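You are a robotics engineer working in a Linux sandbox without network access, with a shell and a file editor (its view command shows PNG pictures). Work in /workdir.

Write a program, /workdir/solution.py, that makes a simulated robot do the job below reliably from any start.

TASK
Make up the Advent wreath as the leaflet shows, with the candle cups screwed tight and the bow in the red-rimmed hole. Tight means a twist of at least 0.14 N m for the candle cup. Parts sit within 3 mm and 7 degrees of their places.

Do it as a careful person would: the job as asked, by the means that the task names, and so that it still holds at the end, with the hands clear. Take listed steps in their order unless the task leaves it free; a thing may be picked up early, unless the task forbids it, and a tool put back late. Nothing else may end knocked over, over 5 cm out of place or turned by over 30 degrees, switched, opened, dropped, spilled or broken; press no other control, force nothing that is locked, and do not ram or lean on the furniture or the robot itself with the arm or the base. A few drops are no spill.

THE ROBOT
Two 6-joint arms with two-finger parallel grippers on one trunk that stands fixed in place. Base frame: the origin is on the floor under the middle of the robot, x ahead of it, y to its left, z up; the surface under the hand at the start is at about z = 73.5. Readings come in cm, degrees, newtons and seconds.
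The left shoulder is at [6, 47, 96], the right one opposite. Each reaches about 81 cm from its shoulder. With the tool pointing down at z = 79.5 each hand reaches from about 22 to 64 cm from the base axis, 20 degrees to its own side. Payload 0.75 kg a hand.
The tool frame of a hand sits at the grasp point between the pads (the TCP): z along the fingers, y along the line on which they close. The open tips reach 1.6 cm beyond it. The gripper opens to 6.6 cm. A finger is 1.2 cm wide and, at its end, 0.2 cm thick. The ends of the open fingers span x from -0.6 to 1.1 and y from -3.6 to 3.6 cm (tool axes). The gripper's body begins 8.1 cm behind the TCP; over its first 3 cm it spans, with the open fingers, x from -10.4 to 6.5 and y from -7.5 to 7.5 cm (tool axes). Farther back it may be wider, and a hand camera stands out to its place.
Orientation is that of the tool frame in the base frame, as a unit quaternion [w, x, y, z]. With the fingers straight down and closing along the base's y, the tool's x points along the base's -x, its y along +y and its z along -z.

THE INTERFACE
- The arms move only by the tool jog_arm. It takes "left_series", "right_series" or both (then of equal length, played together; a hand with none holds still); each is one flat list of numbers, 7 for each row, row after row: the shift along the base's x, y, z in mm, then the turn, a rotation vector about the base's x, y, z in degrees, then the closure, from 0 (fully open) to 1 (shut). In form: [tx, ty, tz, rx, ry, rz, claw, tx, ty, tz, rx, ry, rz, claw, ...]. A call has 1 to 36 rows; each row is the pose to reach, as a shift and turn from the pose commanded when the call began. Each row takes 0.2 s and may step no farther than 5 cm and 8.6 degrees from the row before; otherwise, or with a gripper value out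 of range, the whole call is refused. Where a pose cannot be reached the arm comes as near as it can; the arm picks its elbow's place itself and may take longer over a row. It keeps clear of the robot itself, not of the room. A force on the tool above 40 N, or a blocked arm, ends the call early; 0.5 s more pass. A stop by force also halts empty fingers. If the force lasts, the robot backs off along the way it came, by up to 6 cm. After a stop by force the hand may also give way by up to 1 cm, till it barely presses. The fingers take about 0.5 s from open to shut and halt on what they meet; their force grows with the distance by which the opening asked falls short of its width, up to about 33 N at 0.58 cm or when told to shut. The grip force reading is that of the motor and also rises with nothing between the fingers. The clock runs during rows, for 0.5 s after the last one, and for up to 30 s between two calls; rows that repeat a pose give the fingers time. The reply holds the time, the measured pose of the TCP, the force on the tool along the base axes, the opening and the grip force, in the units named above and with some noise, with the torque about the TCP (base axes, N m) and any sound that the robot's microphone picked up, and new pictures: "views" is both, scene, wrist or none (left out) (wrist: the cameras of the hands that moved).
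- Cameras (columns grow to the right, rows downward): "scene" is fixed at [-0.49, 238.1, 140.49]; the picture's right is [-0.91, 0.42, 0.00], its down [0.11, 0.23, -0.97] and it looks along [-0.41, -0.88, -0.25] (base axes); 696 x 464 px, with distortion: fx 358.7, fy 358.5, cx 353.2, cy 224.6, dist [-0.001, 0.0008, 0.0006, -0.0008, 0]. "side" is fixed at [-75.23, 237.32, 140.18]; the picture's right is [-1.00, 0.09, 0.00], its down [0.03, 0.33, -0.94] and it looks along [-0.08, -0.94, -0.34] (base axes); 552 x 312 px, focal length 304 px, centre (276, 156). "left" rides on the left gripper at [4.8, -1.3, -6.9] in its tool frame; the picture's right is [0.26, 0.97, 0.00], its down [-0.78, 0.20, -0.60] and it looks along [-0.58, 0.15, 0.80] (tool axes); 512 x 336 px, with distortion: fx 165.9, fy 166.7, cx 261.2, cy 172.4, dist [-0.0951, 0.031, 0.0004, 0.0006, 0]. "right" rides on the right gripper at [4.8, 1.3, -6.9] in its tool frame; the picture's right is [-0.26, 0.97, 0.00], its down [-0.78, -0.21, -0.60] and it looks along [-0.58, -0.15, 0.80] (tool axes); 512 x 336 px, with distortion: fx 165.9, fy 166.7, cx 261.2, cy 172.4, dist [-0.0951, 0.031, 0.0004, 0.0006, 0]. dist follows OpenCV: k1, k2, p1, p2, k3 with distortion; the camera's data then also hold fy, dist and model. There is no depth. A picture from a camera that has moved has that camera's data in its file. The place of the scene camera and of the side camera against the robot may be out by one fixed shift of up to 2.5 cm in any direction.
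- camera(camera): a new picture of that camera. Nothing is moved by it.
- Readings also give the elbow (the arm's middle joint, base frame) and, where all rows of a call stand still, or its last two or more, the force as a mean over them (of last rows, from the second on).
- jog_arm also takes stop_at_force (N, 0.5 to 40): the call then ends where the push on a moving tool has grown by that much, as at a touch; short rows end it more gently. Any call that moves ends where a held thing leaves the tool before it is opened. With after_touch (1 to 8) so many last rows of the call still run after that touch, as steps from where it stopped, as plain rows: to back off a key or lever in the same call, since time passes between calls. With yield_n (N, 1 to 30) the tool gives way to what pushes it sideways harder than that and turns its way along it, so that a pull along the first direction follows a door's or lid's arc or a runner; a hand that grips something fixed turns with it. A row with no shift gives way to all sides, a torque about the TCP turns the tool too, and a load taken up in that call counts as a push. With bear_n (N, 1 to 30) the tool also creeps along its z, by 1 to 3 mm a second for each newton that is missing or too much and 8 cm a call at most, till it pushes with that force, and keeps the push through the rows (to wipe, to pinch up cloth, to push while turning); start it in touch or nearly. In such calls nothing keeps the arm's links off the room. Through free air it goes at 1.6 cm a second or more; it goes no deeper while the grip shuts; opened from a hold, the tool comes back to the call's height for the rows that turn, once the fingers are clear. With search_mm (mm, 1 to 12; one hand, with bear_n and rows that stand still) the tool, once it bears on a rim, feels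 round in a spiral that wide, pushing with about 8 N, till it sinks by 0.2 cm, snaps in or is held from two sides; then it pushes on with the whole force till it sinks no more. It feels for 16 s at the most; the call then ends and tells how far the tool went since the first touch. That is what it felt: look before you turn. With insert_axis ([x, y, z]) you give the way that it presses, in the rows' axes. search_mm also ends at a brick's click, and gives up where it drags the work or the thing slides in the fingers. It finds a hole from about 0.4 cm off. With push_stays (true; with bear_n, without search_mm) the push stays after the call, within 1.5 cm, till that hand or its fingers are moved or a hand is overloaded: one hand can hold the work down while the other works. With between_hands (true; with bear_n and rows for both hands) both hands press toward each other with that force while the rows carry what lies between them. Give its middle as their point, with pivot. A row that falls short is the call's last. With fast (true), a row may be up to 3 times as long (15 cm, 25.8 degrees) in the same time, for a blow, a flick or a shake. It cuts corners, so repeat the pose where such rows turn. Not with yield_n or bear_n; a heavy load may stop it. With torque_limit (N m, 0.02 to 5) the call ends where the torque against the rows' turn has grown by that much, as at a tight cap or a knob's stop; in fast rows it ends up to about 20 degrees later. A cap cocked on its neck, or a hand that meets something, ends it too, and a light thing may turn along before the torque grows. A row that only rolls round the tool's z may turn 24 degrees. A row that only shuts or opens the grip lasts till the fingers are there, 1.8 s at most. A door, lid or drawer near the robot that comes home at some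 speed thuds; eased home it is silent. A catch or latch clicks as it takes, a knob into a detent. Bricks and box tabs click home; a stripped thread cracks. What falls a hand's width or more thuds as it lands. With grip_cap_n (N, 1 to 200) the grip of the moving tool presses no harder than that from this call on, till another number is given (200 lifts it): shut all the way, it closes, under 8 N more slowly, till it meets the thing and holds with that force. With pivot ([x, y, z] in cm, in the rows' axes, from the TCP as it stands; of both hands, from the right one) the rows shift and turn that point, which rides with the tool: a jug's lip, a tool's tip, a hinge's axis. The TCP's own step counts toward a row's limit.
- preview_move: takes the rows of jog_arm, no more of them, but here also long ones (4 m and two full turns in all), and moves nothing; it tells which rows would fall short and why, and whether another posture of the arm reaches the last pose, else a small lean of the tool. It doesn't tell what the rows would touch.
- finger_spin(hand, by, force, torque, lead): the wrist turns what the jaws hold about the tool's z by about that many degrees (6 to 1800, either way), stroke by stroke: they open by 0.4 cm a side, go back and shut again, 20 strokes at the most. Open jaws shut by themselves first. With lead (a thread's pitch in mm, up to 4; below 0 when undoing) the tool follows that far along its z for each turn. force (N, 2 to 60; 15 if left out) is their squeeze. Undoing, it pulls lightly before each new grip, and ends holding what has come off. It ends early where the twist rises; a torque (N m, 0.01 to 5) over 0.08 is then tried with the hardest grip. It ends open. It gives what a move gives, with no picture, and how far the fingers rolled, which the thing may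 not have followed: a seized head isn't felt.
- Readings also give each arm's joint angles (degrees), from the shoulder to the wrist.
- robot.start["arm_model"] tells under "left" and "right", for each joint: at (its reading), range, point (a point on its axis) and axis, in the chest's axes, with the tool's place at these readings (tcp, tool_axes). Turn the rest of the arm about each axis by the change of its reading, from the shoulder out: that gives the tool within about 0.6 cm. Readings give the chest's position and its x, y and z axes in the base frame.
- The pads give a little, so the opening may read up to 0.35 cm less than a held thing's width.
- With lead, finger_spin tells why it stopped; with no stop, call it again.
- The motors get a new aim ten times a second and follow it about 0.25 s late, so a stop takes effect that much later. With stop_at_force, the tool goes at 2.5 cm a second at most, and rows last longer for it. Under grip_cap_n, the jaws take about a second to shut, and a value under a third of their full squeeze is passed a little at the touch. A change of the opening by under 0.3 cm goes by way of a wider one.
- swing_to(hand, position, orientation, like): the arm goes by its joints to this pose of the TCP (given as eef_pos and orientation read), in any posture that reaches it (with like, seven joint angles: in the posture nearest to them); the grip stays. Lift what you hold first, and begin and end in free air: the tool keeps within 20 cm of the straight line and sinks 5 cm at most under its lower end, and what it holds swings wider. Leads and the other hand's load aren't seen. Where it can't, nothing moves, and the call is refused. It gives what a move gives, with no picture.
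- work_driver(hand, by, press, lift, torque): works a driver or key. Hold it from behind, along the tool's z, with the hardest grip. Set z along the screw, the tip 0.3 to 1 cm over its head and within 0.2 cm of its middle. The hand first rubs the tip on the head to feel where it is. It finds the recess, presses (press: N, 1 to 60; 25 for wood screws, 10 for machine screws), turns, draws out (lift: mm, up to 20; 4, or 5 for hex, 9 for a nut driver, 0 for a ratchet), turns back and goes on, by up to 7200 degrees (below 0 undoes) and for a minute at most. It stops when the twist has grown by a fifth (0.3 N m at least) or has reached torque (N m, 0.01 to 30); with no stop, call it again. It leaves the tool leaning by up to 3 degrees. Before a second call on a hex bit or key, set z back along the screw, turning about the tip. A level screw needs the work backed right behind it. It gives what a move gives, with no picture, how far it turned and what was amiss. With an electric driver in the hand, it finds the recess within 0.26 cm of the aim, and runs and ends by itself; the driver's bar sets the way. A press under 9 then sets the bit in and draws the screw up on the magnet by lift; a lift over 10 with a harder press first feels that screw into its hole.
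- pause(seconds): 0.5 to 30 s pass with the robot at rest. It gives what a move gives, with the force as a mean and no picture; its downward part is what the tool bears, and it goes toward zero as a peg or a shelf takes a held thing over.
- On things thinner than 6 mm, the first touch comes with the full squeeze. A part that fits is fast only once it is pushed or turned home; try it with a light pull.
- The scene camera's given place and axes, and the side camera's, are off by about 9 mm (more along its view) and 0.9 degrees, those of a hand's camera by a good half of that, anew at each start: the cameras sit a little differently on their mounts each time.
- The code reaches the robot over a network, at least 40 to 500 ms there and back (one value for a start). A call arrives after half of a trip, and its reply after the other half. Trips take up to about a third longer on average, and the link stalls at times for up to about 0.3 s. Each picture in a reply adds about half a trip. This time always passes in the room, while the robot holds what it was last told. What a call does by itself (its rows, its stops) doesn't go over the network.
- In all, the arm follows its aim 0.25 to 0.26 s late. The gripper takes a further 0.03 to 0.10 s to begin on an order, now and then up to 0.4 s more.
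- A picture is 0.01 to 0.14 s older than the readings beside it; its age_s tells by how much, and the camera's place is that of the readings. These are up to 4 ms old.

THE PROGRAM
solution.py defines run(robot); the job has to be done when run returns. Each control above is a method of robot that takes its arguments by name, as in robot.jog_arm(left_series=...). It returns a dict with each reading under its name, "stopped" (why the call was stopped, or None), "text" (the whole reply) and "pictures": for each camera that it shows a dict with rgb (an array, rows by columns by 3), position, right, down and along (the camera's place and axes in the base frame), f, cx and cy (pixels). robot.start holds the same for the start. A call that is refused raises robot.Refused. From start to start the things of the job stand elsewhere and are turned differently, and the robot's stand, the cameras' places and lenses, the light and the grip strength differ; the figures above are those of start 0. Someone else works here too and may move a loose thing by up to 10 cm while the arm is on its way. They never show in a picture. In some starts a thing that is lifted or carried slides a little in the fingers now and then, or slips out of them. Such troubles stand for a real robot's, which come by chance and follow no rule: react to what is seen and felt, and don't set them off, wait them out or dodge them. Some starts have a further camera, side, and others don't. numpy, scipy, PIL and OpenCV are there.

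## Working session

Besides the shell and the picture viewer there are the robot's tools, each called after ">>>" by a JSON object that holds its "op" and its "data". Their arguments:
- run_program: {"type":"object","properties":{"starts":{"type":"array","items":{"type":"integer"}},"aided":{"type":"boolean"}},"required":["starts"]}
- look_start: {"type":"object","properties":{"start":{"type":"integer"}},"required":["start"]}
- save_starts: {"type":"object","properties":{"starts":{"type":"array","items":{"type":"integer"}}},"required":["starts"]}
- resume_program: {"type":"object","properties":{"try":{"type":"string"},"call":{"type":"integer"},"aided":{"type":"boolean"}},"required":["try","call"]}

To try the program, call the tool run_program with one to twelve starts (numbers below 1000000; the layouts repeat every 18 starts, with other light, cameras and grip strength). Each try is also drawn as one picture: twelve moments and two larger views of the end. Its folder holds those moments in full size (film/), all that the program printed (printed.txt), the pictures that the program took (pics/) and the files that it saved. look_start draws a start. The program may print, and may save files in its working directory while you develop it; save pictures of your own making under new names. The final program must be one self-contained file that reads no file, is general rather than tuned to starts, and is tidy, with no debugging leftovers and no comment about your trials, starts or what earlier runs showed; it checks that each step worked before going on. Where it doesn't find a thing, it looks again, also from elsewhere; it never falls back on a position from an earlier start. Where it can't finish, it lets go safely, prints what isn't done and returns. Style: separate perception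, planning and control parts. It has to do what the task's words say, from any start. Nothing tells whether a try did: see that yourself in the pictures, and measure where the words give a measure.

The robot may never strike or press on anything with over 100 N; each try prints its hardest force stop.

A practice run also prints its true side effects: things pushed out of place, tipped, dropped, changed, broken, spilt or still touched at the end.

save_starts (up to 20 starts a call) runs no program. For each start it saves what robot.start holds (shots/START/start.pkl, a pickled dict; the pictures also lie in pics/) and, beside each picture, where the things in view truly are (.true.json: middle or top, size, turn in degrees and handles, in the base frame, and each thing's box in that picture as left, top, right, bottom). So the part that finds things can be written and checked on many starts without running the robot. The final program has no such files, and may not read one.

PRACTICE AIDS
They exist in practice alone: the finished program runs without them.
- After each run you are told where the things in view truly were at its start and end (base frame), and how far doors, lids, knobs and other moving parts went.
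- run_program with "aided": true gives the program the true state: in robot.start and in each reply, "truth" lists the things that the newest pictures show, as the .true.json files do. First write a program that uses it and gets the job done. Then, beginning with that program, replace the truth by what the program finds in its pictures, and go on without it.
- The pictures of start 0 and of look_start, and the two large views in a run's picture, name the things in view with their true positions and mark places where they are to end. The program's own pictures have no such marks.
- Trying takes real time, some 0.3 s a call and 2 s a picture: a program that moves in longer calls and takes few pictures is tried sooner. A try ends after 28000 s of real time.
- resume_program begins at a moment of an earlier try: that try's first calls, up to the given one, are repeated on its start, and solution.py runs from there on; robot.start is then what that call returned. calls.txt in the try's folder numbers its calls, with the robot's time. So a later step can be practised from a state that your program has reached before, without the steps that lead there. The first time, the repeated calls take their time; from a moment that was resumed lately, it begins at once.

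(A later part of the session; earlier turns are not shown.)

```bash
cd /workdir; cat src/60_control.py
```

```text
# ======================================================================
# Control: moving the arms in true coordinates
# ======================================================================

class Trouble(Exception):
    """Something went otherwise than planned, and the step has to begin afresh."""


class Arms:
    """Turns true joint paths into rows, allowing for zero errors, sag and the joints' dead band."""

    SAG = np.array([0.17, 0.15])
    DEAD_BAND = np.array([0.27, 0.12, 0.38, 0.12, 0.12, 0.25])
    LOADED_BAND = 0.085
    ROWS = 36

    def __init__(self, robot, kinematics, calibration):
        self.robot, self.kinematics, self.calibration = robot, kinematics, calibration
        self.reply = robot.start
        self.aim = {side: self.reading(side) - self.sag(side, self.reading(side)) for side in SIDES}
        self.claw = dict.fromkeys(SIDES, 0.0)
        self.held = dict.fromkeys(SIDES)

    def reading(self, side):
        """Joint readings, sharpened by the finer reading of the tool's place."""
        q = np.array(self.reply[side + "_joint angles"], float)[Kinematics.MOVING]
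        place, _, pivots, spins = self.kinematics[side].chain(q)
        jacobian = np.cross(spins, place - pivots).T * RAD
        miss = np.array(self.reply[side + "_eef_pos"]) - place
        return q + jacobian.T @ np.linalg.solve(jacobian @ jacobian.T + 0.1 * np.eye(3), miss)

    def joints(self, side):
        q = self.reading(side)
        return q + self.calibration.joint_error(side, q)

    def pose(self, side):
        return self.kinematics[side].forward(self.joints(side))

    def gap(self, side):
        return self.reply[side + "_finger_gap"]

    def coming_gap(self, side):
        return self.gap(side) if self.claw[side] == 1 else OPEN * (1 - self.claw[side])

    def slipped(self, side):
        return self.held[side] is not None and self.gap(side) < 0.55 * width_of(self.held[side].kind)

    def force(self, side):  # dev
        return np.array(self.reply[side + "_wrist_force"])  # dev

    def sag(self, side, q):
        return np.r_[0, self.SAG * self.kinematics[side].load(q), 0, 0, 0]

    def dead_band(self, side, q):
        return self.DEAD_BAND + np.r_[0, self.LOADED_BAND * abs(self.kinematics[side].load(q)[0]), 0, 0, 0, 0]

    def at_ease(self, side):
        """The commanded joints, brought within the dead band of where the arm rests."""
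        q = self.reading(side)
        rest, room = q - self.sag(side, q), self.dead_band(side, q) + 0.1
        return np.clip(self.aim[side], rest - room, rest + room)

    def resync(self, side):
        self.aim[side] = self.at_ease(side)

    def ease(self, side):
        """Stop pressing on anything."""
        self.send(side, self.subdivide(side, [self.at_ease(side)], 0.5))

    def views(self):
        pictures = self.reply["pictures"]
        return {side: self.calibration.adopt(View(pictures[side], side, self.reading(side), self.gap(side)))
                for side in SIDES if side in pictures}

    def look(self, sides):
        """Pictures from some hands, once they stand still."""
        still = {side + "_series": 2 * ([0.0] * 6 + [self.claw[side]]) for side in sides}
        self.reply = self.robot.jog_arm(**still, views="wrist")
        return self.views()

    def commands(self, side, path):
        """Commanded joints that bring the true joints along a path."""
        q = self.reading(side)
        play = self.aim[side] - q + self.sag(side, q)
        commands = []
        for true in path:
            wanted = true - self.calibration.joint_error(side, true)
            step = wanted - q
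            share = np.clip(np.abs(step) / 0.08, 0, 1)
            play = play + share * (np.sign(step) * self.dead_band(side, wanted) - play)
            q = wanted
            commands.append(q - self.sag(side, q) + play)
        return commands

    def subdivide(self, side, commands, pace):
        """Add commands in between so that no row is longer than the pace allows."""
        forward = self.kinematics[side].forward
        dense, previous = [], self.aim[side]
        for q in commands:
            fine = np.linspace(previous, q, 2 + int(np.abs(q - previous).max() / 2))
            poses = [forward(point) for point in fine]
            cost = np.cumsum([0] + [max(norm(b[0] - a[0]) / 4.5, norm(turn_vector(b[1] @ a[1].T)) / 7.8,
                                        np.abs(fine[1] - fine[0]).max() / 10) / pace
                                    for a, b in zip(poses, poses[1:])]) + 1e-6 * np.arange(len(fine))
            shares = np.interp(np.linspace(0, cost[-1], 1 + int(np.ceil(cost[-1])))[1:], cost,
                               np.linspace(0, 1, len(fine)))
            dense += [previous + share * (q - previous) for share in shares]
            previous = q
        return dense

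    def send(self, side, commands, picture=False, **options):
        """Play commanded joints as rows. Returns False if they were stopped."""
        forward = self.kinematics[side].forward
        for first in range(0, len(commands), self.ROWS):
            chunk = commands[first:first + self.ROWS]
            origin, axes = forward(self.aim[side])
            series = [float(value) for place, turned in map(forward, chunk)
                      for value in (*(10 * (place - origin)), *turn_vector(turned @ axes.T), self.claw[side])]
            if picture and first + self.ROWS >= len(commands):
                options["views"] = "wrist"
            self.reply = self.robot.jog_arm(**{side + "_series": series}, **options)
            self.aim[side] = chunk[-1]
            if self.reply["stopped"]:
                self.resync(side)
                return False
        return True

    def follow(self, side, path, pace=1.0, settle=1, learn=0.5, **options):
        """Run a true joint path; in free air, learn from where it ends. Returns False if it was stopped."""
        commands = self.subdivide(side, self.commands(side, path), pace)
        if not self.send(side, commands + commands[-1:] * settle, **options):
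            return False
        self.aim[side] = self.aim[side] - learn * np.clip(path[-1] - self.joints(side), -1.5, 1.5)
        return True

    def line(self, side, place, axes=None, step=1.5):
        """True joint path along a straight line from the present pose, or None if it leaves the reach."""
        origin, start = self.pose(side)
        spin = np.zeros(3) if axes is None else turn_vector(axes @ start.T)
        count = int(np.ceil(max(norm(place - origin) / step, norm(spin) / 6, 1e-3)))
        path, previous = [], self.joints(side)
        for share in np.arange(1, count + 1) / count:
            previous = self.kinematics[side].inverse(origin + share * (place - origin), turn(share * spin) @ start,
                                                     previous)
            if previous is None:
                return None
            path.append(previous)
        return path

    def point(self, side, local):
        place, axes = self.pose(side)
        return place + axes @ local

    def nudge(self, side, shift=(0, 0, 0), spin=(0, 0, 0), rows=1, hold=0, **options):
        """Plain rows from the commanded pose, for work in contact."""
        shift, spin = np.asarray(shift, float), np.asarray(spin, float)
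        shares = np.minimum(np.arange(1, rows + hold + 1) / rows, 1)
        series = [float(value) for share in shares for value in (*(10 * share * shift), *(share * spin),
                                                                  self.claw[side])]
        place, axes = self.kinematics[side].forward(self.aim[side])
        aim = self.kinematics[side].inverse(place + shift, turn(spin) @ axes, self.aim[side])
        if aim is not None:
            self.aim[side] = aim
        self.reply = self.robot.jog_arm(**{side + "_series": series}, **options)
        if self.reply["stopped"] or "bear_n" in options:
            self.resync(side)
        return self.reply

    def set_gap(self, side, gap, hold=1, **options):
        self.claw[side] = float(np.clip(1 - gap / OPEN, 0, 1))
        return self.nudge(side, hold=hold, **options)

    def slide(self, side, shift, pace=0.4, **options):
        """Shift the tool along a straight line. Returns False if it can't or was stopped."""
        path = self.line(side, self.pose(side)[0] + shift)
        return path is not None and self.follow(side, path, pace, **options)

    def lower(self, side, local, depth, lag):
        """Go down in small steps till a point has sunk by a depth or trails its command by a lag. Returns how far."""
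        start, asked, sunk = self.point(side, local)[2], 0.0, 0.0
        while sunk < depth and asked - sunk < lag:
            self.nudge(side, -0.25 * UP, rows=2)
            asked, sunk = asked + 0.25, start - self.point(side, local)[2]
            trace("      lower", asked, round(sunk, 2), self.point(side, local), self.force(side), self.gap(side))  # dev
        return sunk


class Plumb:
    """Lands a held part's foot on a spot. Each joint always arrives from one side, so errors repeat and are learnt."""

    BACK_OFF = np.array([0.5, 0.4, 0.5, 0.7, 0.5, 0.7])

    def __init__(self, arms, side, axes):
        self.arms, self.side, self.axes = arms, side, axes
        self.error, self.rehearsals = np.zeros(3), 0
        place, _, pivots, spins = arms.kinematics[side].chain(arms.joints(side))
        rising = np.linalg.solve(np.vstack([np.cross(spins, place - pivots).T, spins.T]), np.r_[UP, 0, 0, 0])
        self.back_off = np.copysign(self.BACK_OFF, rising)

    def foot(self):
        return self.arms.point(self.side, self.arms.held[self.side].foot)

    def down(self, goal, run):
        """Postures that bring the foot straight down onto a goal."""
        place, q = goal - self.error - self.axes @ self.arms.held[self.side].foot, self.arms.joints(self.side)
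        path = [self.arms.kinematics[self.side].inverse(place + height * UP, self.axes, q)
                for height in np.linspace(run, 0, 1 + int(np.ceil(run / 0.3)))]
        if any(posture is None for posture in path):
            raise Trouble("out of reach")
        return path

    def land(self, goal, run):
        """Rise, back off and come down the last run to a goal. Returns how far from it the foot ends."""
        arms, side = self.arms, self.side
        rise = arms.line(side, arms.pose(side)[0] + max(goal[2] + run - self.foot()[2], 0.1) * UP, step=0.7) or []
        path = self.down(goal, run)
        if not arms.follow(side, rise + 2 * [path[0] + self.back_off] + path, learn=0):
            raise Trouble(arms.reply["stopped"])
        return self.foot() - goal

    def rehearse(self, goal, run):
        miss = self.land(goal, run)
        self.rehearsals += 1
        self.error += miss * max(0.6, 1 / self.rehearsals)
        return miss

    def sway(self, depth, width):
        """Go on down by a depth while the last joint, which has least play, swings the foot to and fro."""
        arms, side = self.arms, self.side
        place, axes = arms.kinematics[side].forward(arms.aim[side])
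        low = arms.kinematics[side].inverse(place - depth * UP, axes, arms.aim[side])
        if low is None:
            raise Trouble("out of reach")
        rows = np.arange(1, 19)
        commands = np.linspace(arms.aim[side], low, len(rows) + 1)[1:]
        swing = min(width / max(abs(arms.held[side].foot[0]), 0.3) / RAD, 8.5)
        commands[:, 5] += swing * np.minimum(1, np.minimum(rows / 3, (19 - rows) / 6)) * np.sin(rows * np.pi / 3)
        if not arms.send(side, [*commands, low]):
            raise Trouble(arms.reply["stopped"])

    def feel(self, mouth):
        """Touch a stud's top with the cup's rim, then feel round for the way onto it. Returns whether the cup sank."""
        beside = 0.5 * frame(UP, self.axes[:, 1])[:, 1]
        self.land(mouth + beside - 0.4 * UP, 1.6)
        top = self.foot()[2]
        trace("    touched", 10 * (self.foot() - mouth) @ frame(UP, self.axes[:, 1]))  # dev
        self.land(mouth - 0.3 * UP, 1.8)
        trace("    landed", 10 * (self.foot() - mouth) @ frame(UP, self.axes[:, 1]), self.arms.force(self.side))  # dev
        self.arms.nudge(self.side, rows=2, bear_n=4, search_mm=4, insert_axis=[0, 0, -1])
        trace("    felt", 10 * (self.foot() - mouth) @ frame(UP, self.axes[:, 1]), said(self.arms.reply))  # dev
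        return self.foot()[2] < top - 0.27

    def enter(self, mouth):
        """Lower the foot into a mouth, and on till it is home. Returns False if it stands on the rim instead."""
        kind = self.arms.held[self.side].kind
        for _ in range(3):
            miss = self.rehearse(mouth + 0.25 * UP, 1.5)
            trace("    dry", 10 * miss)  # dev
            if norm(miss) < 0.1:
                break
        if kind == "cup":
            return self.feel(mouth)
        self.land(mouth - 0.3 * UP, 2.05)
        trace("    landed", 10 * (self.foot() - mouth) @ frame(UP, self.axes[:, 1]), self.arms.force(self.side))  # dev
        for depth, width, least in ((0.25, 0.45, 0.35), (0.8, 0.2, 0.85)):
            self.sway(depth, width)
            trace("    swayed", 10 * (self.foot() - mouth) @ frame(UP, self.axes[:, 1]), self.arms.force(self.side))  # dev
            if self.foot()[2] > mouth[2] - least:
                return False
        home = mouth[2] - HANDLING[kind].depth + (0.3 if kind in PICKS else -0.1)
        for _ in range(3):
            if self.foot()[2] > home + 0.15:
                self.sway(min(self.foot()[2] - home, 0.6), 0.1)
                trace("    in", 10 * (self.foot() - mouth) @ frame(UP, self.axes[:, 1]), self.arms.force(self.side))  # dev
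        return True


class Screwing:
    """Turns a cup clockwise stroke by stroke, learning from each where its axis is."""

    RUN_IN, RISE, PUSH = 8.0, 0.5, 0.2
    THREAD = 1000.0
    # Twists (N m) over that of turning freely: still loose, suspect, tight, tight with a margin, and tight for certain.
    LOOSE, SUSPECT, ENOUGH, TIGHT, FIRM = 0.08, 0.11, 0.16, 0.2, 0.26

    def __init__(self, arms, side, pivot, span, turned):
        self.arms, self.side, self.pivot, self.turned = arms, side, pivot, turned
        self.axes = arms.pose(side)[1]
        self.ends = span[0], span[1] - self.RUN_IN
        self.free = []

    def angle(self):
        return turn_vector(self.arms.pose(self.side)[1] @ self.axes.T)[2]

    def miss(self):
        return self.arms.point(self.side, CUP_PAD) - self.pivot

    def twist(self):
        """The torque of the wrist's last joint, its own friction included."""
        return -np.dot(self.arms.reply[self.side + "_wrist_torque"], self.arms.pose(self.side)[1][:, 2])

    def excess(self):
        return self.twist() - np.median(self.free)

    def path(self, angles, heights, step):
        """Postures through some angles and heights."""
        stations = np.r_[0, np.cumsum(np.maximum(np.ceil(np.abs(np.diff(angles)) / step), 1))]
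        path, q = [], self.arms.joints(self.side)
        for station in np.arange(stations[-1]) + 1:
            axes = about_z(np.interp(station, stations, angles)) @ self.axes
            place = self.pivot + np.interp(station, stations, heights) * UP - axes @ CUP_PAD
            q = self.arms.kinematics[self.side].inverse(place, axes, q)
            if q is None:
                raise Trouble("out of reach")
            path.append(q)
        return path

    def wind_back(self):
        """Let go, swing back, and grip anew."""
        arms, side, start = self.arms, self.side, self.ends[1]
        arms.set_gap(side, SWING_GAP, hold=0)
        if not self.free:
            arms.resync(side)
        for _ in range(4):
            now = self.angle()
            path = self.path([now, now, start + self.RUN_IN, start], [0, self.RISE, self.RISE, 0], 7.5)
            path.insert(-2, path[-3])
            ran = arms.follow(side, path, learn=0.7)
            trace("      back", ran, self.miss(), arms.force(side))  # dev
            if ran and norm(self.miss()) < 0.2:
                break
        if not ran or norm(self.miss()) > 0.45:
            raise Trouble("the fingers can't get round the cup")
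        self.free.append(self.twist())
        arms.set_gap(side, 0, hold=0, grip_cap_n=40)
        if not 0.85 < arms.gap(side) / width_of("cup") < 1.15:
            raise Trouble("the fingers missed the cup")

    def turn(self, most, step=4.0, **options):
        """Turn on by an angle, or to the end of the stroke. Returns False if that was stopped."""
        start, before = self.angle(), self.miss()
        push = self.PUSH if most > 20 else self.PUSH / 2
        path = self.path([start, max(self.ends[0], start - most)], [-self.PUSH / 2, -push], step)
        ran = self.arms.follow(self.side, path, settle=0, learn=0, **options)
        swept = self.angle() - start
        self.turned -= swept
        trace("    turned %d %d" % (-swept, self.turned), ran, "twist %.2f excess %.2f" % (self.twist(), self.excess()), before, self.miss(), self.arms.gap(self.side), self.pivot)  # dev
        if swept < -45:
            spin = about_z(swept)[:2, :2]
            axis = np.linalg.solve(np.eye(2) - spin, self.miss()[:2] - spin @ before[:2])
            self.pivot = self.pivot + np.r_[np.clip(0.5 * axis, -0.2, 0.2), 0]
        return ran

    def stroke(self):
        """One stroke, begun gently. Returns whether the cup turned freely all the way."""
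        self.wind_back()
        for most, torque in ((12, 0.3), (360, 0.12)):
            if not self.turn(most, torque_limit=torque) or self.excess() > self.SUSPECT + 0.1 * (len(self.free) < 3):
                return False
            self.free.append(self.twist())
        return True

    def creep(self):
        """Turn in small steps. Returns the twist that the cup bore at the end."""
        twists = []
        while len(twists) < 10:
            if self.angle() < self.ends[0] + 4:
                self.wind_back()
            self.turn(4, 2)
            twists.append(self.excess())
            if len(twists) >= 2 and min(twists[-2:]) > self.FIRM:
                return min(twists[-2:])
            if len(twists) >= 3 and np.mean(twists[-3:]) > self.TIGHT:
                break
            if len(twists) >= 4 and np.mean(twists[-4:]) < self.LOOSE:
                break
        return np.mean(twists[-3:])

    def tighten(self):
        """Screw the cup down till fresh grips in a row find it tight; more of them if that comes before the thread's
        end. Returns whether they did."""
        twists, limit = [], self.turned + 1.6 * self.THREAD
        while self.turned < limit:
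            if twists:
                self.wind_back()
            elif self.stroke():
                continue
            twist = self.creep()
            trace("    crept", twist, len(self.free), np.median(self.free))  # dev
            twists = twists + [twist] if twist > self.SUSPECT else []
            spare = len(twists) - (2 if self.turned > self.THREAD else 5)
            if spare >= 0 and np.mean(twists[-2:]) > self.TIGHT or spare >= 2 and np.mean(twists[-4:]) > self.ENOUGH:
                return True
        return False
```

```bash
cd /workdir; sed -n 1,300p src/70_task.py
```

```text
# ======================================================================
# The job
# ======================================================================

TABLE = 73.5
# The leaflet's steps in their order, as sites and the parts that go there; far sites come before near ones.
STEPS = [(8, "cup"), (5, "cup"), (12, "cup"), (1, "cup"), (0, "bow"),
         (9, "cone"), (11, "cone"), (4, "cone"), (2, "cone"), (7, "gold"), (6, "gold"), (10, "red"), (3, "red"),
         (8, "purple"), (5, "purple"), (12, "pink"), (1, "purple")]
KIT = collections.Counter(kind for _, kind in STEPS)
OUTWARD = {"left": 1, "right": -1}


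class Job:
    def __init__(self, robot):
        self.kinematics = {side: Kinematics(robot.start, side) for side in SIDES}
        self.calibration = Calibration(self.kinematics, TABLE)
        self.arms = Arms(robot, self.kinematics, self.calibration)
        self.troubles = Trouble, robot.Refused
        self.homes = {side: self.kinematics[side].inverse([28, 36 * OUTWARD[side], TABLE + 29], tool_axes(0))
                      for side in SIDES}
        self.world = self.planner = None
        self.white, self.open_views = {}, {}
        self.attempted = self.lost = None
        self.troubles_in_a_row, self.spinning, self.turned = 0, False, 0.0

    # ---- Getting about

    def travel(self, side, route, picture=False):
        """Go through the postures of a route."""
        if route is None:
            raise Trouble("no way to move the %s arm" % side)
        pace = 1.0 if self.arms.held[side] is None else 0.7
        for leg, posture in enumerate(route, 1):
            last = leg == len(route)
            if not self.arms.follow(side, [posture], pace, settle=2 * last, picture=picture and last):
                raise Trouble(self.arms.reply["stopped"])
        trace("    travel", side, len(route), route[-1].round(), (self.arms.joints(side) - route[-1]).round(1))  # dev
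        (place, axes), (wanted, wanted_axes) = self.arms.pose(side), self.kinematics[side].forward(route[-1])
        if norm(place - wanted) > 2.5 or norm(turn_vector(axes @ wanted_axes.T)) > 8:
            raise Trouble("the %s arm fell short" % side)
        self.check_grip(side)

    def reach(self, side, place, axes, picture=False):
        goal = self.planner.joints(side, place, axes)
        if np.isnan(goal).any():
            raise Trouble("out of reach")
        self.travel(side, self.planner.route(side, goal), picture)

    def slide(self, side, shift, pace=0.4, **options):
        if not self.arms.slide(side, shift, pace, **options):
            raise Trouble(self.arms.reply["stopped"] or "out of reach")
        self.check_grip(side)

    def park(self, side):
        if np.abs(self.arms.joints(side) - self.homes[side]).max() > 5:
            self.travel(side, self.planner.route(side, self.homes[side]))

    def check_grip(self, side):
        if self.arms.slipped(side):
            raise Trouble("the %s slipped out" % self.arms.held[side].kind)

    # ---- Looking

    def seen(self, views):
        """Views with their material maps, and with the other hand's fingers masked unless behind what it holds."""
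        for side, view in views.items():
            (place, axes), holds = self.arms.pose(other(side)), self.arms.held[other(side)] is not None
            signs = [sign for sign in (1, -1) if not holds or sign * (view.place - place) @ axes[:, 1] > -1]
            views[side] = covered(prepared(view, self.white[side]),
                                  finger_hulls(place, axes, self.arms.gap(other(side)), signs))
        return views

    def look_from(self, side, route):
        self.travel(side, route, picture=True)
        return self.seen(self.arms.views())[side]

    def calibrate(self):
        """Find the wreath, and learn each arm's errors by looking at its marks from many sides."""
        arms, calibration = self.arms, self.calibration
        views = list(arms.views().values())
        for view in views:
            calibration.observe(view)

        def glance(side, place, axes):
            posture = self.kinematics[side].inverse(place, axes)
            if posture is not None and arms.follow(side, [posture], settle=2, picture=True):
                views.append(arms.views()[side])
                calibration.observe(views[-1])

        for side, out in OUTWARD.items():
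            arms.follow(other(side), [self.homes[other(side)]])
            arms.claw[side] = 0.6
            for x, y, azimuth in itertools.product((34, 40), (5, -8, 18), (0, -50)):
                if not calibration.found:
                    glance(side, [x, out * y, TABLE + 30], tool_axes(out * azimuth))
            for x, y, z, azimuth, lean, roll in (
                    (-5, 8, 20.5, 0, 0, 0), (-5, 8, 18.5, -110, 0, 0), (-7, 3, 15.5, 45, 0, 0), (-10, 4, 12.5, -30, 20, 0),
                    (-2, -1, 14.5, -50, 28, 0), (-6, 14, 16.5, 0, 0, -25), (-12, 14, 17.5, 0, 0, 18)):
                if calibration.found:
                    glance(side, calibration.values[:3] + [x, out * y, z],
                           about_z(out * azimuth) @ about(0, out * roll) @ tool_axes(0, lean))
        arms.follow("right", [self.homes["right"]])
        if not calibration.found:
            raise Trouble("the wreath is not to be seen")
        self.world = World(calibration)
        self.planner = Planner(arms, self.world)
        middle = self.world.centre - World.RIM * UP
        self.white = {side: board_chroma([view for view in views if view.side == side], middle) for side in SIDES}
        views = [prepared(calibration.locate(view), self.white[view.side]) for view in views]
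        self.open_views = {view.side: view for view in views[:2]}
        return views

    def scan(self, views, centre=None, radius=0.0):
        """Add to some views till they show the table, or what lies round a centre, and all that looks like an unknown
        part from several sides."""
        world, views = self.world, list(views)
        sides = [side for side in SIDES if self.arms.held[side] is None]
        points = world.level(1.5)[::12, ::12].reshape(-1, 3)
        reaches = np.array([norm((points - self.kinematics[side].shoulder)[:, :2]) for side in sides])
        wanted = (reaches.min(axis=0) < 74) & (world.fixed_distance(points + 4 * UP) > -2.5)
        if centre is not None:
            wanted &= norm((points - centre)[:, :2]) < radius
        for index, side in enumerate(sides):
            mine = points[wanted & (reaches.argmin(axis=0) == index)]
            for _ in range(20 * (len(mine) > 3)):
                earlier, need = [], 1.3 + (2.7 * hints(views, world, mine) if views else np.zeros(len(mine)))
                for view in views:
                    shown, sights = showing(view, mine)
                    need = np.maximum(need - (shown * novelty(sights, earlier))[0], 0)
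                    earlier += [(shown, sights)] * bool(shown.any())
                if need.sum() < 4:
                    break
                try:
                    self.park(other(side))
                    self.arms.claw[side] = 0.0
                    posture, gain = self.planner.survey_pose(side, self.open_views[side], mine, need, earlier)
                    trace("    scan", side, round(need.sum()), round(gain), len(mine))  # dev
                    if gain < 3 + 0.012 * len(mine):
                        break
                    views.append(self.look_from(side, self.planner.route(side, posture)))
                except self.troubles as trouble:
                    trace("  SCAN TROUBLE", trouble)  # dev
                    self.back_away(side)
        return views

    def missing(self):
        known = self.world.parts() + [held for held in self.arms.held.values() if held is not None]
        return KIT - collections.Counter(part.kind for part in known)

    def survey(self, views):
        """Map the table and find all the parts."""
        world = self.world
        views = self.scan(views)
        world.map_leaflet(views)
        world.loose = detect(views, world, KIT, world.area)
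        trace("survey0", len(views), self.missing(), keep=(views, copy.deepcopy(world)))  # dev
        if self.missing():
            views += self.search()
        world.map_ground(views)
        trace("survey", len(views), self.missing(), keep=(views, copy.deepcopy(world)))  # dev

    def search(self, centre=None, radius=14.0):
        """Look afresh for the parts that aren't accounted for, round a centre or everywhere. Returns the views."""
        world, views = self.world, self.scan([], centre, radius)
        if views:
            recheck(views, world, [part for part in world.loose if centre is None or norm(part.centre - centre) < radius])
            views = self.scan(views, centre, radius)
            world.loose += detect(views, world, self.missing(), world.area)
        trace("search", centre, len(views), self.missing(), keep=(views, copy.deepcopy(self.world)))  # dev
        return views

    def inspect(self, side, part):
        """A loose part as two close views show it, or more if they leave doubt."""
        world, views = self.world, []
        rivals = [rival for rival in world.parts(part) if norm(rival.centre - part.centre) < 12]

        def dislike(sights):
            cost = ((angle_between(sights, UP) - (55 if part.kind in CANDLES else 38)) / 18) ** 2
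            for view in views:
                cost += 4 * ramp(angle_between(sights, view.place - part.centre), 60, 15)
            for rival in rivals:
                centres, radii = rival.spheres()
                gaps = norm(np.cross(sights[:, None], centres - part.centre)) - radii - part.shape.width
                cost += 1.5 * ramp(gaps.min(axis=1), 0.7, -1)
            return cost

        self.park(other(side))
        self.arms.claw[side] = 0.4
        found = part
        while len(views) < 2 or len(views) < 4 and 0.1 < found.quality < 0.6:
            route = self.planner.vantage(side, found.centre, 13 + part.shape.middle, dislike, (part,))
            views.append(self.look_from(side, route))
            if len(views) > 1:
                if world.on_wreath(part.centre):
                    self.track(without(views, [part]))
                found = fit_resting(part.kind, views, part.centre, world, rivals)
        trace("  inspect", part.kind, found.centre, found.centre - part.centre, round(found.tilt), round(found.quality, 2), keep=(views, found, part, rivals))  # dev
        world.loose.remove(part)
        if found.quality < 0.3 or any(rival.distance(found.centre) < 0 for rival in rivals):
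            self.lost = part.centre
            raise Trouble("the %s is no longer there" % part.kind)
        world.loose.append(found)
        if norm(found.centre - part.centre) > 2:
            raise Trouble("the %s has moved" % part.kind)
        for rival in rivals:
            if rival in world.loose and norm(rival.centre - found.centre) < 8:
                better = fit_resting(rival.kind, views, rival.centre, world, world.parts(rival))
                trace("    rival", rival.kind, better.centre - rival.centre, round(rival.tilt), round(better.tilt), round(rival.quality, 2), round(better.quality, 2))  # dev
                if better.quality > max(0.5, 0.8 * rival.quality) and norm(better.centre - rival.centre) < 1.5:
                    world.loose[world.loose.index(rival)] = better
        return found

    def track(self, views, slide=1.2, twist=4.0):
        """Follow the wreath, which slides on the board when it is worked on."""
        shift, turned = fit_wreath(views, self.world, slide, twist)
        self.world.centre, self.world.yaw = self.world.centre + shift, self.world.yaw + turned

    def find_wreath(self):
        """Measure anew where the wreath lies, however far it went."""
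        views = self.scan([], self.world.centre, 24)
        if views:
            self.world.centre = ring_centre(views, self.world)
            self.track(views, 1.0, 30)
            self.track(views, 0.6, 4)
        trace("  wreath", self.world.centre, self.world.yaw, keep=(views, copy.deepcopy(self.world)))  # dev

    # ---- Taking and leaving parts

    def plan(self, planning, *arguments):
        """The best move by a way of planning, as if the idle arm were parked; with less room if there is no other."""
        self.planner.alone = True
        for self.planner.leeway in (0.15, 0.4, 0.7, 1.2):
            move = planning(*arguments)
            if move is not None:
                break
        self.planner.alone = False
        return move

    def choose(self, site, kind):
        """The part to go on with, freshly measured: one that is on the wreath already, else the handiest."""
        world = self.world

        def spare():
            return [part for part in world.loose if part.kind == kind and not any(
                world.sits(part, there) for there, its in STEPS if its == kind and there != site)]

        if not spare():
            self.search()
        parts = sorted(spare(), key=lambda part: norm(part.centre - world.site(site)))
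        if not parts:
            raise Trouble("no %s to be found" % kind)
        first = [part for part in parts if world.on_wreath(part.centre)]
        move = None if first else self.plan(self.planner.next_move, site, parts)
        if move is not None:
            return self.inspect(move.side, move.part)
        part = (first or parts)[0]
        return self.inspect(min(SIDES, key=lambda side: norm(self.kinematics[side].shoulder - part.centre)), part)

    def grasp(self, move):
        """Close the fingers on a part, as planned."""
        if move is None:
            raise Trouble("the part is out of reach")
        arms, world = self.arms, self.world
        side, part, (place, axes) = move.side, move.part, move.pose
        trace("  move", side, round(move.cost, 1), self.planner.leeway, move.grip.centre, move.grip.axis, move.goal and move.goal.centre)  # dev
        self.park(other(side))
        self.attempted = move.pose
        arms.claw[side] = 1 - opening(part.kind) / OPEN
        self.reach(side, place + STAND_OFF * way_out(axes), axes, picture=True)
        view = among(self.seen(arms.views())[side], part.kind, part.centre, world.parts(part))
        shift, fits = offset_of(part, view, 0.7)
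        trace("  pregrasp", shift, round(fits, 2), keep=([view], part.moved(shift, np.eye(3))))  # dev
        if fits < 0.15:
            raise Trouble("the %s has moved" % part.kind)
        place = place + shift * [1, 1, 0.5]
        for back in (1.8, 0.0):
            self.slide(side, place + back * way_out(axes) - arms.pose(side)[0], 0.3, learn=0.8 * (back > 0))
        trace("  at", arms.pose(side)[0] - place, arms.force(side))  # dev
        miss = (arms.pose(side)[0] - place) @ axes
        arms.set_gap(side, 0, hold=3, grip_cap_n=HANDLING[part.kind].squeeze)
        trace("  gap", arms.gap(side), arms.reply[side + "_grasp_force"])  # dev
        if not 0.7 < arms.gap(side) / width_of(part.kind) < 1.2:
            raise Trouble("the fingers missed the %s" % part.kind)
        world.loose.remove(part)
        arms.held[side] = move.grip.moved(-miss * [1, 0, 1], np.eye(3))

    def let_go(self, side):
        """Open the fingers and draw them away."""
        arms = self.arms
        arms.ease(side)
        arms.set_gap(side, min(arms.gap(side) + 1.2, OPEN), hold=2)
        arms.resync(side)
        self.slide(side, STAND_OFF * way_out(arms.pose(side)[1]), 0.3)

    def hand_over(self, side, part):
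        """Count what a hand holds as loose again, in a given pose."""
        self.arms.held[side] = None
```

```bash
cd /workdir; sed -n 301,600p src/70_task.py
```

```text
        self.world.loose.append(part)
        return part

    def put_down(self, side, rest):
        """Set the held part on the board."""
        if rest is None:
            raise Trouble("nowhere to put it down")
        arms = self.arms
        tool = arms.pose(side)
        views = list(self.seen(arms.look([side])).values())
        found = fit_held(arms.held[side].moved(*tool), views, tool, 0.6)
        trace("  in hand", found.within(*tool).centre - arms.held[side].centre, angle_between(found.within(*tool).axis, arms.held[side].axis), round(found.quality, 2), keep=(views, found))  # dev
        if found.quality > 0.3 and found.kind in PICKS:
            arms.held[side] = found.within(*tool)
        held = arms.held[side]
        for lift in (0.0, 0.4, 0.8, 1.5):
            (cost,), (place,), (axes,) = self.planner.best_poses(side, rest.moved(lift * UP, np.eye(3)), [held])
            if np.isfinite(cost):
                break
        else:
            raise Trouble("no way to put the %s down" % held.kind)
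        self.attempted = place, axes
        self.reach(side, place + 4 * UP, axes)
        self.slide(side, place + 0.9 * UP - arms.pose(side)[0], 0.3, learn=0)
        arms.lower(side, np.zeros(3), 2.2 + lift, 0.3)
        self.hand_over(side, Part(held.kind, np.r_[held.moved(*arms.pose(side)).centre[:2], rest.centre[2]], rest.axis))
        self.let_go(side)

    # ---- Fitting parts to the wreath

    def sightings(self, side, site, part):
        """Both hands' views, lined up on a site, and how far the site lies from where it was thought to be."""
        views = self.seen(self.arms.look(SIDES))
        own, far = views[side], views[other(side)]
        masked = without((own, far), [part], 0.12)
        self.track(masked)
        target = self.world.topmost(site)
        shifts, fits = zip(*(offset_of(target, view, 0.5) for view in masked))
        trace("    site", shifts[0], shifts[1], np.round(fits, 2), self.world.centre, self.world.yaw, keep=([own, far], target, part, shifts, self.arms.pose(side)))  # dev
        if min(fits) < 0.2:
            return None, None
        sight, far_sight = (unit(target.centre - view.place) for view in (own, far))
        across = np.vstack([basis(far_sight), UP])
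        offset = shifts[0] + sight * np.linalg.lstsq(
            across @ sight[:, None], across @ (shifts[1] - shifts[0]) - [0, 0, shifts[1][2]], rcond=None)[0]
        far.place = far.place + basis(far_sight).T @ basis(far_sight) @ (offset - shifts[1])
        return [own, far], offset

    def measure(self, side, site, likely, spread):
        """Measure the held part, from a likely pose in the hand, against its site. Returns the site's offset, as this
        hand's readings have it, or None if the site isn't seen."""
        arms = self.arms
        expected = likely.moved(*arms.pose(side))
        views, offset = self.sightings(side, site, expected)
        if views is None:
            return None
        rivals = self.world.parts()
        views = [among(view, expected.kind, expected.centre, rivals) for view in views]
        found = fit_held(expected, views, views[0].tool, spread)
        if found.quality < 0.4:
            found = max(found, fit_held(expected, views, views[0].tool, 1.5), key=lambda part: part.quality)
        trace("    held", "foot", found.foot - expected.foot, "tilt", round(found.tilt, 1), "q", round(found.quality, 2), "offset", offset, keep=(views, found))  # dev
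        if found.quality < 0.2:
            raise Trouble("the %s sits askew in the fingers" % found.kind)
        arms.held[side] = found.within(*views[0].tool)
        return offset

    def mouth(self, site, kind):
        return self.world.seat(site, kind).foot + HANDLING[kind].depth * UP

    def hover(self, side, site, offset, like=None):
        """Bring the held part upright over its site. Returns the plumb that lowers it from there."""
        held = self.arms.held[side]
        for self.planner.leeway in (0.15, 0.5):
            self.planner.alone = like is None
            (cost,), (place,), (axes,) = self.planner.seating(side, site, [held], like)
            self.planner.alone = False
            if np.isfinite(cost):
                self.attempted = place, axes
                foot = self.mouth(site, held.kind) + offset + lookout(held.kind, axes) + 0.6 * UP
                self.reach(side, foot - axes @ held.foot, axes)
                return Plumb(self.arms, side, axes)
        raise Trouble("the %s can't be put in as it is held" % held.kind)

    def watch(self, side, site):
        """Post the other hand where it sees the site and the held part's foot from a second side."""
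        arms = self.arms
        target = self.mouth(site, arms.held[side].kind) + 0.5 * UP
        place, axes = arms.pose(side)
        own = azimuth_of(place + axes @ CAMERA - target)

        def dislike(sights):
            return ((angle_between(sights, UP) - 58) / 11) ** 2 + 4 * np.cos((azimuth_of(sights) - own) * RAD) ** 2

        arms.claw[other(side)] = 0.9
        self.travel(other(side), self.planner.vantage(other(side), target, 14, dislike))

    def insert(self, side, site):
        """Put the held part into its site. Returns the mouth that it went into."""
        arms, grip, kind = self.arms, self.arms.held[side], self.arms.held[side].kind
        plumb, offset = self.hover(side, site, 0), 0
        self.watch(side, site)
        asides = itertools.cycle((0, 0.06, 0.11, -0.08, 0, 0.18, -0.16))
        spread, tolerance, unseen = 0.8, 3.0, 0
        for _ in range(16):
            plumb.rehearse(self.mouth(site, kind) + offset + lookout(kind, plumb.axes), 0.6)
            measured = self.measure(side, site, grip if kind == "cup" else arms.held[side], spread)
            if measured is None:
                unseen += 1
                if unseen > 2:
                    raise Trouble("the site is not to be seen")
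                if unseen == 2:
                    self.slide(side, STAND_OFF * UP)
                    self.park(other(side))
                    self.find_wreath()
                    self.park(other(side))
                    plumb, offset = self.hover(side, site, 0), 0
                self.watch(side, site)
                continue
            offset, spread = measured, 0.4
            if angle_between(plumb.axes @ arms.held[side].axis, UP) > tolerance:
                plumb, tolerance = self.hover(side, site, offset, plumb.axes), tolerance + 0.7
                continue
            mouth, tolerance = self.mouth(site, kind) + offset, 3.5
            if plumb.enter(mouth + next(asides) * frame(UP, plumb.axes[:, 1])[:, 0]):
                return mouth
        raise Trouble("the %s won't go in" % kind)

    def screw(self, side, cup, pivot):
        """Screw the gripped cup tight; the pads belong on a pivot on its axis."""
        axes = self.arms.pose(side)[1]
        self.park(other(side))
        span = self.planner.sweep(side, cup, pivot, axes)
        if span[1] - span[0] < 30:
            raise Trouble("no room to turn the cup")
        screwing = Screwing(self.arms, side, pivot, span, self.turned)
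        trace("    span", screwing.ends, "lean", angle_between(axes[:, 2], -UP), screwing.miss(), self.arms.joints(side))  # dev
        try:
            self.spinning = not screwing.tighten()
        finally:
            self.turned = screwing.turned
        if self.spinning:
            raise Trouble("the cup won't get tight")

    def confirm(self, site, part):
        """Look whether a part that was let go sits in its place."""
        world = self.world
        sides = [side for side in SIDES if norm(self.arms.pose(side)[0] - part.centre) < 22]
        views = list(self.seen(self.arms.look(sides)).values())
        self.track(without(views, [part]))
        found = fit_seated(world.seat(site, part.kind), views, world.parts(part))
        trace("  confirm", found.centre - world.seat(site, part.kind).centre, round(found.quality, 2), true_of(part.kind, part.centre), true_of("ring", part.centre), keep=(views, found))  # dev
        return found.quality > 0.3 and world.sits(found, site)

    # ---- The steps

    def advance(self, site, kind):
        """Make one move towards filling a site. Returns the part if it is in its place then."""
        arms, world = self.arms, self.world
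        part = self.choose(site, kind)
        rides = self.spinning and part.centre[2] > world.seat(site, kind).centre[2] + 0.35
        threaded = self.turned > 360 and world.on_wreath(part.centre) and part.tilt < 10
        in_place = (world.sits(part, site) or threaded) and not rides
        if in_place and kind != "cup":
            return part
        move = self.plan(self.planner.regrip, part) if in_place else self.plan(self.planner.next_move, site, [part])
        self.grasp(move)
        side, level, self.spinning = move.side, part.foot[2], False
        if not in_place:
            self.slide(side, 5 * UP, 0.25)
            if move.goal is not None:
                return self.put_down(side, move.goal)
            self.turned = 0.0
            level = self.insert(side, site)[2] - 0.5
        foot = arms.point(side, arms.held[side].foot)
        part = self.hand_over(side, world.seat(site, kind))
        if kind == "cup":
            self.screw(side, part, np.r_[foot[:2], level + (CUP_PAD - move.grip.foot) @ move.grip.axis])
        self.let_go(side)
        if self.confirm(site, part):
            return part
        self.find_wreath()
        part.centre = world.seat(site, kind).centre
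        return None

    def back_away(self, side):
        """Free a hand from whatever it ran into."""
        arms = self.arms
        arms.resync(side)
        if arms.slipped(side):
            arms.held[side], self.lost = None, arms.pose(side)[0]
        if arms.held[side] is None and arms.claw[side] == 1:
            arms.set_gap(side, min(arms.gap(side) + 1.2, OPEN), hold=2)
        if arms.pose(side)[0][2] < self.world.board + 20:
            arms.slide(side, self.planner.escape(side), 0.3)

    def recover(self):
        """After trouble: get both hands clear, put down what they hold, and look for what was lost."""
        if self.attempted is not None:
            self.planner.shunned.append(self.attempted)
        self.attempted = None
        for side in SIDES:
            if self.arms.held[side] is not None and self.troubles_in_a_row > 3:
                self.arms.held[side], self.lost = None, self.arms.pose(side)[0]
            self.back_away(side)
        for side in SIDES:
            if self.arms.held[side] is not None:
                self.park(other(side))
                self.planner.leeway = 0.5
                self.put_down(side, self.planner.somewhere(side))
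        if self.lost is not None:
            centre, self.lost = self.lost, None
            self.search(centre)
        self.troubles_in_a_row = 0

    def fill(self, site, kind):
        """Go on trying till a site holds its part."""
        self.planner.shunned, self.spinning, self.turned = [], False, 0.0
        for _ in range(16):
            try:
                if self.troubles_in_a_row:
                    self.recover()
                trace("STEP", site, kind)  # dev
                part = self.advance(site, kind)
            except self.troubles as trouble:
                trace("  TROUBLE", trouble)  # dev
                self.troubles_in_a_row += 1
                continue
            if part is not None:
                self.world.loose.remove(part)
                self.world.seated.setdefault(site, []).append(kind)
                return

    def undone(self):
        return [(site, kind) for site, kind in STEPS if kind not in self.world.seated.get(site, ())]

    def fill_all(self):
        for site, kind in self.undone():
            if kind not in CANDLES or self.world.seated.get(site):
                self.fill(site, kind)

    def look_over(self):
        """Look at the whole wreath; a part that isn't plainly in its place counts as loose again."""
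        world = self.world
        views = self.scan([], world.centre, 16)
        self.track(views)
        for site in [site for site, kinds in world.seated.items() if kinds and kinds[-1] != "cup"]:
            kind = world.seated[site].pop()
            seat = world.seat(site, kind)
            found = fit_seated(seat, best_views(views, seat.centre) or views, world.parts())
            trace("  over", site, kind, found.centre - seat.centre, round(found.quality, 2))  # dev
            if found.quality > 0.2 and norm(found.centre - seat.centre) < 0.8:
                world.seated[site].append(kind)
            else:
                world.loose.append(seat)
        trace("looked over", self.undone(), keep=(views, copy.deepcopy(world)))  # dev

    def withdraw(self):
        """End with both hands empty and clear."""
        for _ in range(6):
            try:
                if self.troubles_in_a_row:
                    self.lost = None
                    self.recover()
                for side in SIDES:
                    self.park(side)
                return
            except self.troubles:
                self.troubles_in_a_row += 1

    def make_up(self):
        try:
            self.survey(self.calibrate())
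            self.fill_all()
            self.look_over()
            self.fill_all()
        except self.troubles as trouble:
            print("Stopped:", trouble)
            self.troubles_in_a_row += 1
        if self.world is None:
            print("Not done: the whole wreath")
            return
        self.withdraw()
        left = ["%s at %d degrees" % (kind, BEARINGS[site]) for site, kind in self.undone()]
        print("Not done: " + ", ".join(left) if left else "The wreath is made up.")


def run(robot):
    Job(robot).make_up()
```

```bash
cd /workdir/dev; cat ed.py dry.py build.py tr.py; cat ib.py ib2.py | head -80
```

```text
def sub(f,a,b):
    f='/workdir/'+f; s=open(f).read(); assert s.count(a)==1,(f,a,s.count(a)); open(f,'w').write(s.replace(a,b))
def block(f,start,end,new):
    f='/workdir/'+f; s=open(f).read(); a=s.index(start); b=s.index(end,a+1) if end else len(s); open(f,'w').write(s[:a]+new+s[b:])
P='src/40_perception.py'; W='src/45_world.py'; L='src/50_planning.py'; C='src/60_control.py'; T='src/70_task.py'; S='src/20_shapes.py'
"""smoke test of solution.py (dev build) on a perfect kinematic robot with stubbed perception: python3 dry.py START [kept run]"""
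import sys,os,pickle,importlib.util,numpy as np
K=int(sys.argv[1]); run=sys.argv[2] if len(sys.argv)>2 else '022_start3'
d=f'/tmp/w/dry_start{K}'; os.makedirs(d,exist_ok=True)
import kp; kept=kp.Keep(run); V0,W0=kept[kept.tags('survey')[0]]
os.chdir(d); spec=importlib.util.spec_from_file_location('S','/workdir/solution.py'); S=importlib.util.module_from_spec(spec); spec.loader.exec_module(S)
ST=pickle.load(open('/workdir/shots/0/start.pkl','rb'))
class Robot:
    class Refused(Exception): pass
    def __init__(s):
        s.start=ST; ST['time']=0; s.kin={k:S.Kinematics(ST,k) for k in S.SIDES}; s.q={k:np.array(ST[k+'_joint angles'])[S.Kinematics.MOVING] for k in S.SIDES}; s.gap=dict.fromkeys(S.SIDES,6.6); s.t=0; s.spun=0
    def jog_arm(s,views=None,**kw):
        r={'time':s.t,'stopped':None,'text':'','pictures':{}}
        for k in S.SIDES:
            ser=kw.get(k+'_series')
            if ser:
                rows=np.reshape(ser,(-1,7)); assert len(rows)<=36; p,a=s.kin[k].forward(s.q[k]); prev=np.zeros(7); s.t+=0.2*len(rows)+0.5
                for row in rows:
                    assert S.norm(row[:3]-prev[:3])<=50 and S.norm(S.turn_vector(S.turn(row[3:6])@S.turn(prev[3:6]).T))<=8.6,(row,prev); prev=row
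                    q=s.kin[k].inverse(p+row[:3]/10,S.turn(row[3:6])@a,s.q[k]); s.q[k]=s.q[k] if q is None else q
                s.gap[k]=max(6.6*(1-row[6]),s.width*(row[6]==1))
                if 'torque_limit' in kw:
                    s.spun+=abs(row[5])
                if views: r['pictures'][k]=ST['pictures'][k]
                if 'search_mm' in kw: s.q[k]=s.kin[k].inverse(p-0.2*S.UP,a,s.q[k])
            p,a=s.kin[k].forward(s.q[k]); r[k+'_eef_pos']=list(p); r[k+'_joint angles']=list(np.insert(s.q[k],2,0)); r[k+'_finger_gap']=s.gap[k]; r[k+'_grasp_force']=20
            r[k+'_wrist_force']=[0,0,3.]; r[k+'_wrist_torque']=[0,0,0.13+min(max(s.spun-1080,0)*0.01,0.35)]
        return r
    width=0
R=Robot()
S.Arms.SAG=np.zeros(2); S.Arms.DEAD_BAND=np.zeros(6); S.Arms.LOADED_BAND=0; S.Calibration.joint_error=lambda s,side,q:0*q
def survey(job,views):
    w=S.World.__new__(S.World); w.__dict__.update(W0.__dict__); w.loose=[S.Part(p.kind,p.centre,p.axis,p.quality) for p in W0.loose]
    job.world=w; job.planner=S.Planner(job.arms,w); job.white=kept.K[0][2]
    V=job.arms.views(); job.open_views={k:S.prepared(V[k],job.white[k]) for k in V}; [job.arms.follow(k,[job.homes[k]]) for k in S.SIDES]
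S.Job.survey=survey; S.Job.calibrate=lambda job:[]
def fit_resting(kind,views,near,world,*a,**k):
    p=min((p for p in world.loose if p.kind==kind),key=lambda p:S.norm(p.centre-near)); R.spun=0; return S.Part(kind,p.centre,p.axis,0.8)
S.fit_resting=fit_resting; S.offset_of=lambda *a,**k:(np.zeros(3),0.9); S.fit_held=lambda e,*a,**k:e; S.fit_wreath=lambda *a,**k:(np.zeros(3),0.0)
S.fit_seated=lambda seat,*a,**k:seat; S.detect=lambda *a,**k:[]
_g=S.Job.grasp
def grasp(job,move):
    if move: R.width=S.width_of(move.part.kind)
    return _g(job,move)
S.Job.grasp=grasp
if os.path.exists('/workdir/dev/dry_more.py'): exec(open('/workdir/dev/dry_more.py').read())
S.run(R); print('sim time',round(R.t)); print(d+'/dev.log')
import sys,glob,re
src=''.join(open(f).read() for f in sorted(glob.glob('/workdir/src/*.py')))
open('/workdir/dev/sol.py','w').write(src+'\ndef trace(*a,**k): pass\n')
if sys.argv[1:]:
    out=src+'\n'+''.join(open('/workdir/dev/'+f).read() for f in sys.argv[1:])
else:
    out=''.join(l for l in src.splitlines(True) if not l.rstrip().endswith('# dev'))
open('/workdir/solution.py','w').write(out)

import os as _os, pickle as _pk, traceback as _tb, time as _time
np.set_printoptions(precision=2,suppress=True,linewidth=220)
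_LOG=open('dev.log','w'); _KEEP=open('keep.pkl','wb'); _R=[None]; _N=[0]
def _plain(x):
    if isinstance(x,View):
        d={k:v for k,v in x.__dict__.items() if k not in('maps','rgb','clear')}; d['png']=cv2.imencode('.png',x.rgb)[1]; d['clearpng']=cv2.imencode('.png',x.clear)[1]; return ('View',d)
    if isinstance(x,Part): return ('Part',(x.kind,x.centre,x.axis,x.quality))
    if isinstance(x,World): return ('World',{k:_plain(v) for k,v in x.__dict__.items() if k!='cells'})
    if isinstance(x,(list,tuple)): return [_plain(v) for v in x]
    return x
def trace(*a,keep=None):
    tag=''
    if keep is not None:
        tag='#%d'%_N[0]; _N[0]+=1; _pk.dump((a[0].strip(),_plain(keep),_R[0].job.white,_R[0].truth),_KEEP); _KEEP.flush()
    print('[%d]'%_R[0].n,*[('%.2f'%x if isinstance(x,float) else x) for x in a],tag,file=_LOG,flush=True)
class Rec:
    def __init__(s,robot):
        s._r=robot; s.start=robot.start; s.Refused=robot.Refused; s.n=0; s.truth=None; s.pics=0; s.log=open('calls.pkl','wb')
    def __getattr__(s,n):
        f=getattr(s._r,n)
        def g(**kw):
            s.n+=1; t0=_time.time(); r=f(**kw); r['wall']=_time.time()-t0; s.pics+=len(r.get('pictures') or ())
            if r.get('pictures') and r.get('truth'): s.truth=r['truth']
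            _pk.dump((s.n,n,kw,{k:v for k,v in r.items() if k not in('pictures','truth')}),s.log)
            if r.get('stopped') or 'sound' in r['text'] or 'short' in r['text']: trace('      !!',said(r))
            return r
        return g
def true_of(name,near):
    T=_R[0].truth or []; T=T['things'] if isinstance(T,dict) else T
    name={'red':'red b','purple':'purple c'}.get(name,name); t=[x for x in T if name in x['name']]
    if not t: return None
    x=min(t,key=lambda x:norm(np.array(x['centre'])-near)); return x['centre'],x['yaw'],x['tilt']
START=int(_os.getcwd().split('start')[-1]) if 'start' in _os.getcwd() else -1
def said(r): return ' / '.join(l for l in r['text'].split('\n') if not l.startswith(('left_','right_','chest','time','left joints','right joints','truth')))[:400]
def exp(job): job.make_up()
class Enough(BaseException): pass
_adv=Job.advance; _T0=_time.time(); LIMIT=5400; _BAD=[0]
def _advance(job,site,kind):
    if _time.time()-_T0>LIMIT or _BAD[0]>=18: raise Enough
    trace('TIME',round(_time.time()-_T0),round(job.arms.reply['time']),'cpu',round(_time.process_time()))
    try: return _adv(job,site,kind)
    except job.troubles: _BAD[0]+=1; raise
    except Exception: _BAD[0]+=6; trace('CRASH',_tb.format_exc()); raise Trouble('crash')
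Job.advance=_advance
def run(robot):
    _R[0]=robot=Rec(robot); t0=_time.time()
    try:
        robot.job=job=Job(robot); exp(job)
    except Enough: print('enough')
    except Exception: trace(_tb.format_exc()); print(_tb.format_exc()[-200:])
    trace('END calls',robot.n,'pics',robot.pics,'wall',round(_time.time()-t0),'cpu',round(_time.process_time())); robot.log.close()
"""inspect benchmark: refit kept inspect views with/without the floor prior"""
from sb3 import *
import glob,sol
R=[]
for d in sorted(glob.glob('/workdir/runs/025_*/keep.pkl'))[int(sys.argv[1])::2]:
    run=d.split('/')[-2]; K=Keep(run); w=K[K.tags('survey')[0]][1]; w.board=74.45
    for i in K.tags('inspect'):
        V,f,part,rivals=K[i]
        tt=[t for t in K.truth(i) if KIND.get(t['name'])==f.kind]
        if not tt or f.quality<0.3: continue
        t=min(tt,key=lambda t:norm(tcentre(f)-t['centre']))
        if norm(tcentre(f)-t['centre'])>2: continue
        dz=74.45-K[K.tags('survey')[0]][1].board if False else 0
        w.board=w.centre[2]-3
        g=fit_resting(f.kind,V,part.centre,w,rivals); s=np.array([0,0,w.centre[2]-77.45])
        R.append((run,i,f.kind,w.plain_board(part.centre),tcentre(f)-t['centre']-s,tcentre(g)-t['centre']-s,f.tilt-t['tilt'],g.tilt-t['tilt'],f.quality,g.quality))
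    del K
import pickle; pickle.dump(R,open('/tmp/w/ib%s.pkl'%sys.argv[1],'wb'))
import pickle,numpy as np
np.set_printoptions(precision=2,suppress=True,linewidth=200)
R=sum((pickle.load(open('/tmp/w/ib%d.pkl'%k,'rb')) for k in (0,1)),[])
med={run:np.median([r[5][:2] for r in R if r[0]==run],0) for run in {r[0] for r in R}}
for kinds in (['cup'],['bow'],['cone'],['gold','red'],['purple','pink']):
    r=[x for x in R if x[2] in kinds]
    for k,name in((4,'old'),(5,'new')):
        e=np.array([x[k]-np.r_[med[x[0]],0] for x in r]); print(kinds[0],name,len(r),'plain',sum(x[3] for x in r),'mean',e.mean(0),'sd',e.std(0),'tilt',np.std([x[k+2] for x in r]).round(1),'q',np.mean([x[k+4] for x in r]).round(2))
for x in R:
    e=x[5]-np.r_[med[x[0]],0]
    if np.linalg.norm(e)>0.6 or abs(x[7])>10: print(x[0],x[1],x[2],x[3],x[4]-np.r_[med[x[0]],0],e,round(x[6]),round(x[7]),round(x[8],2),round(x[9],2))
```

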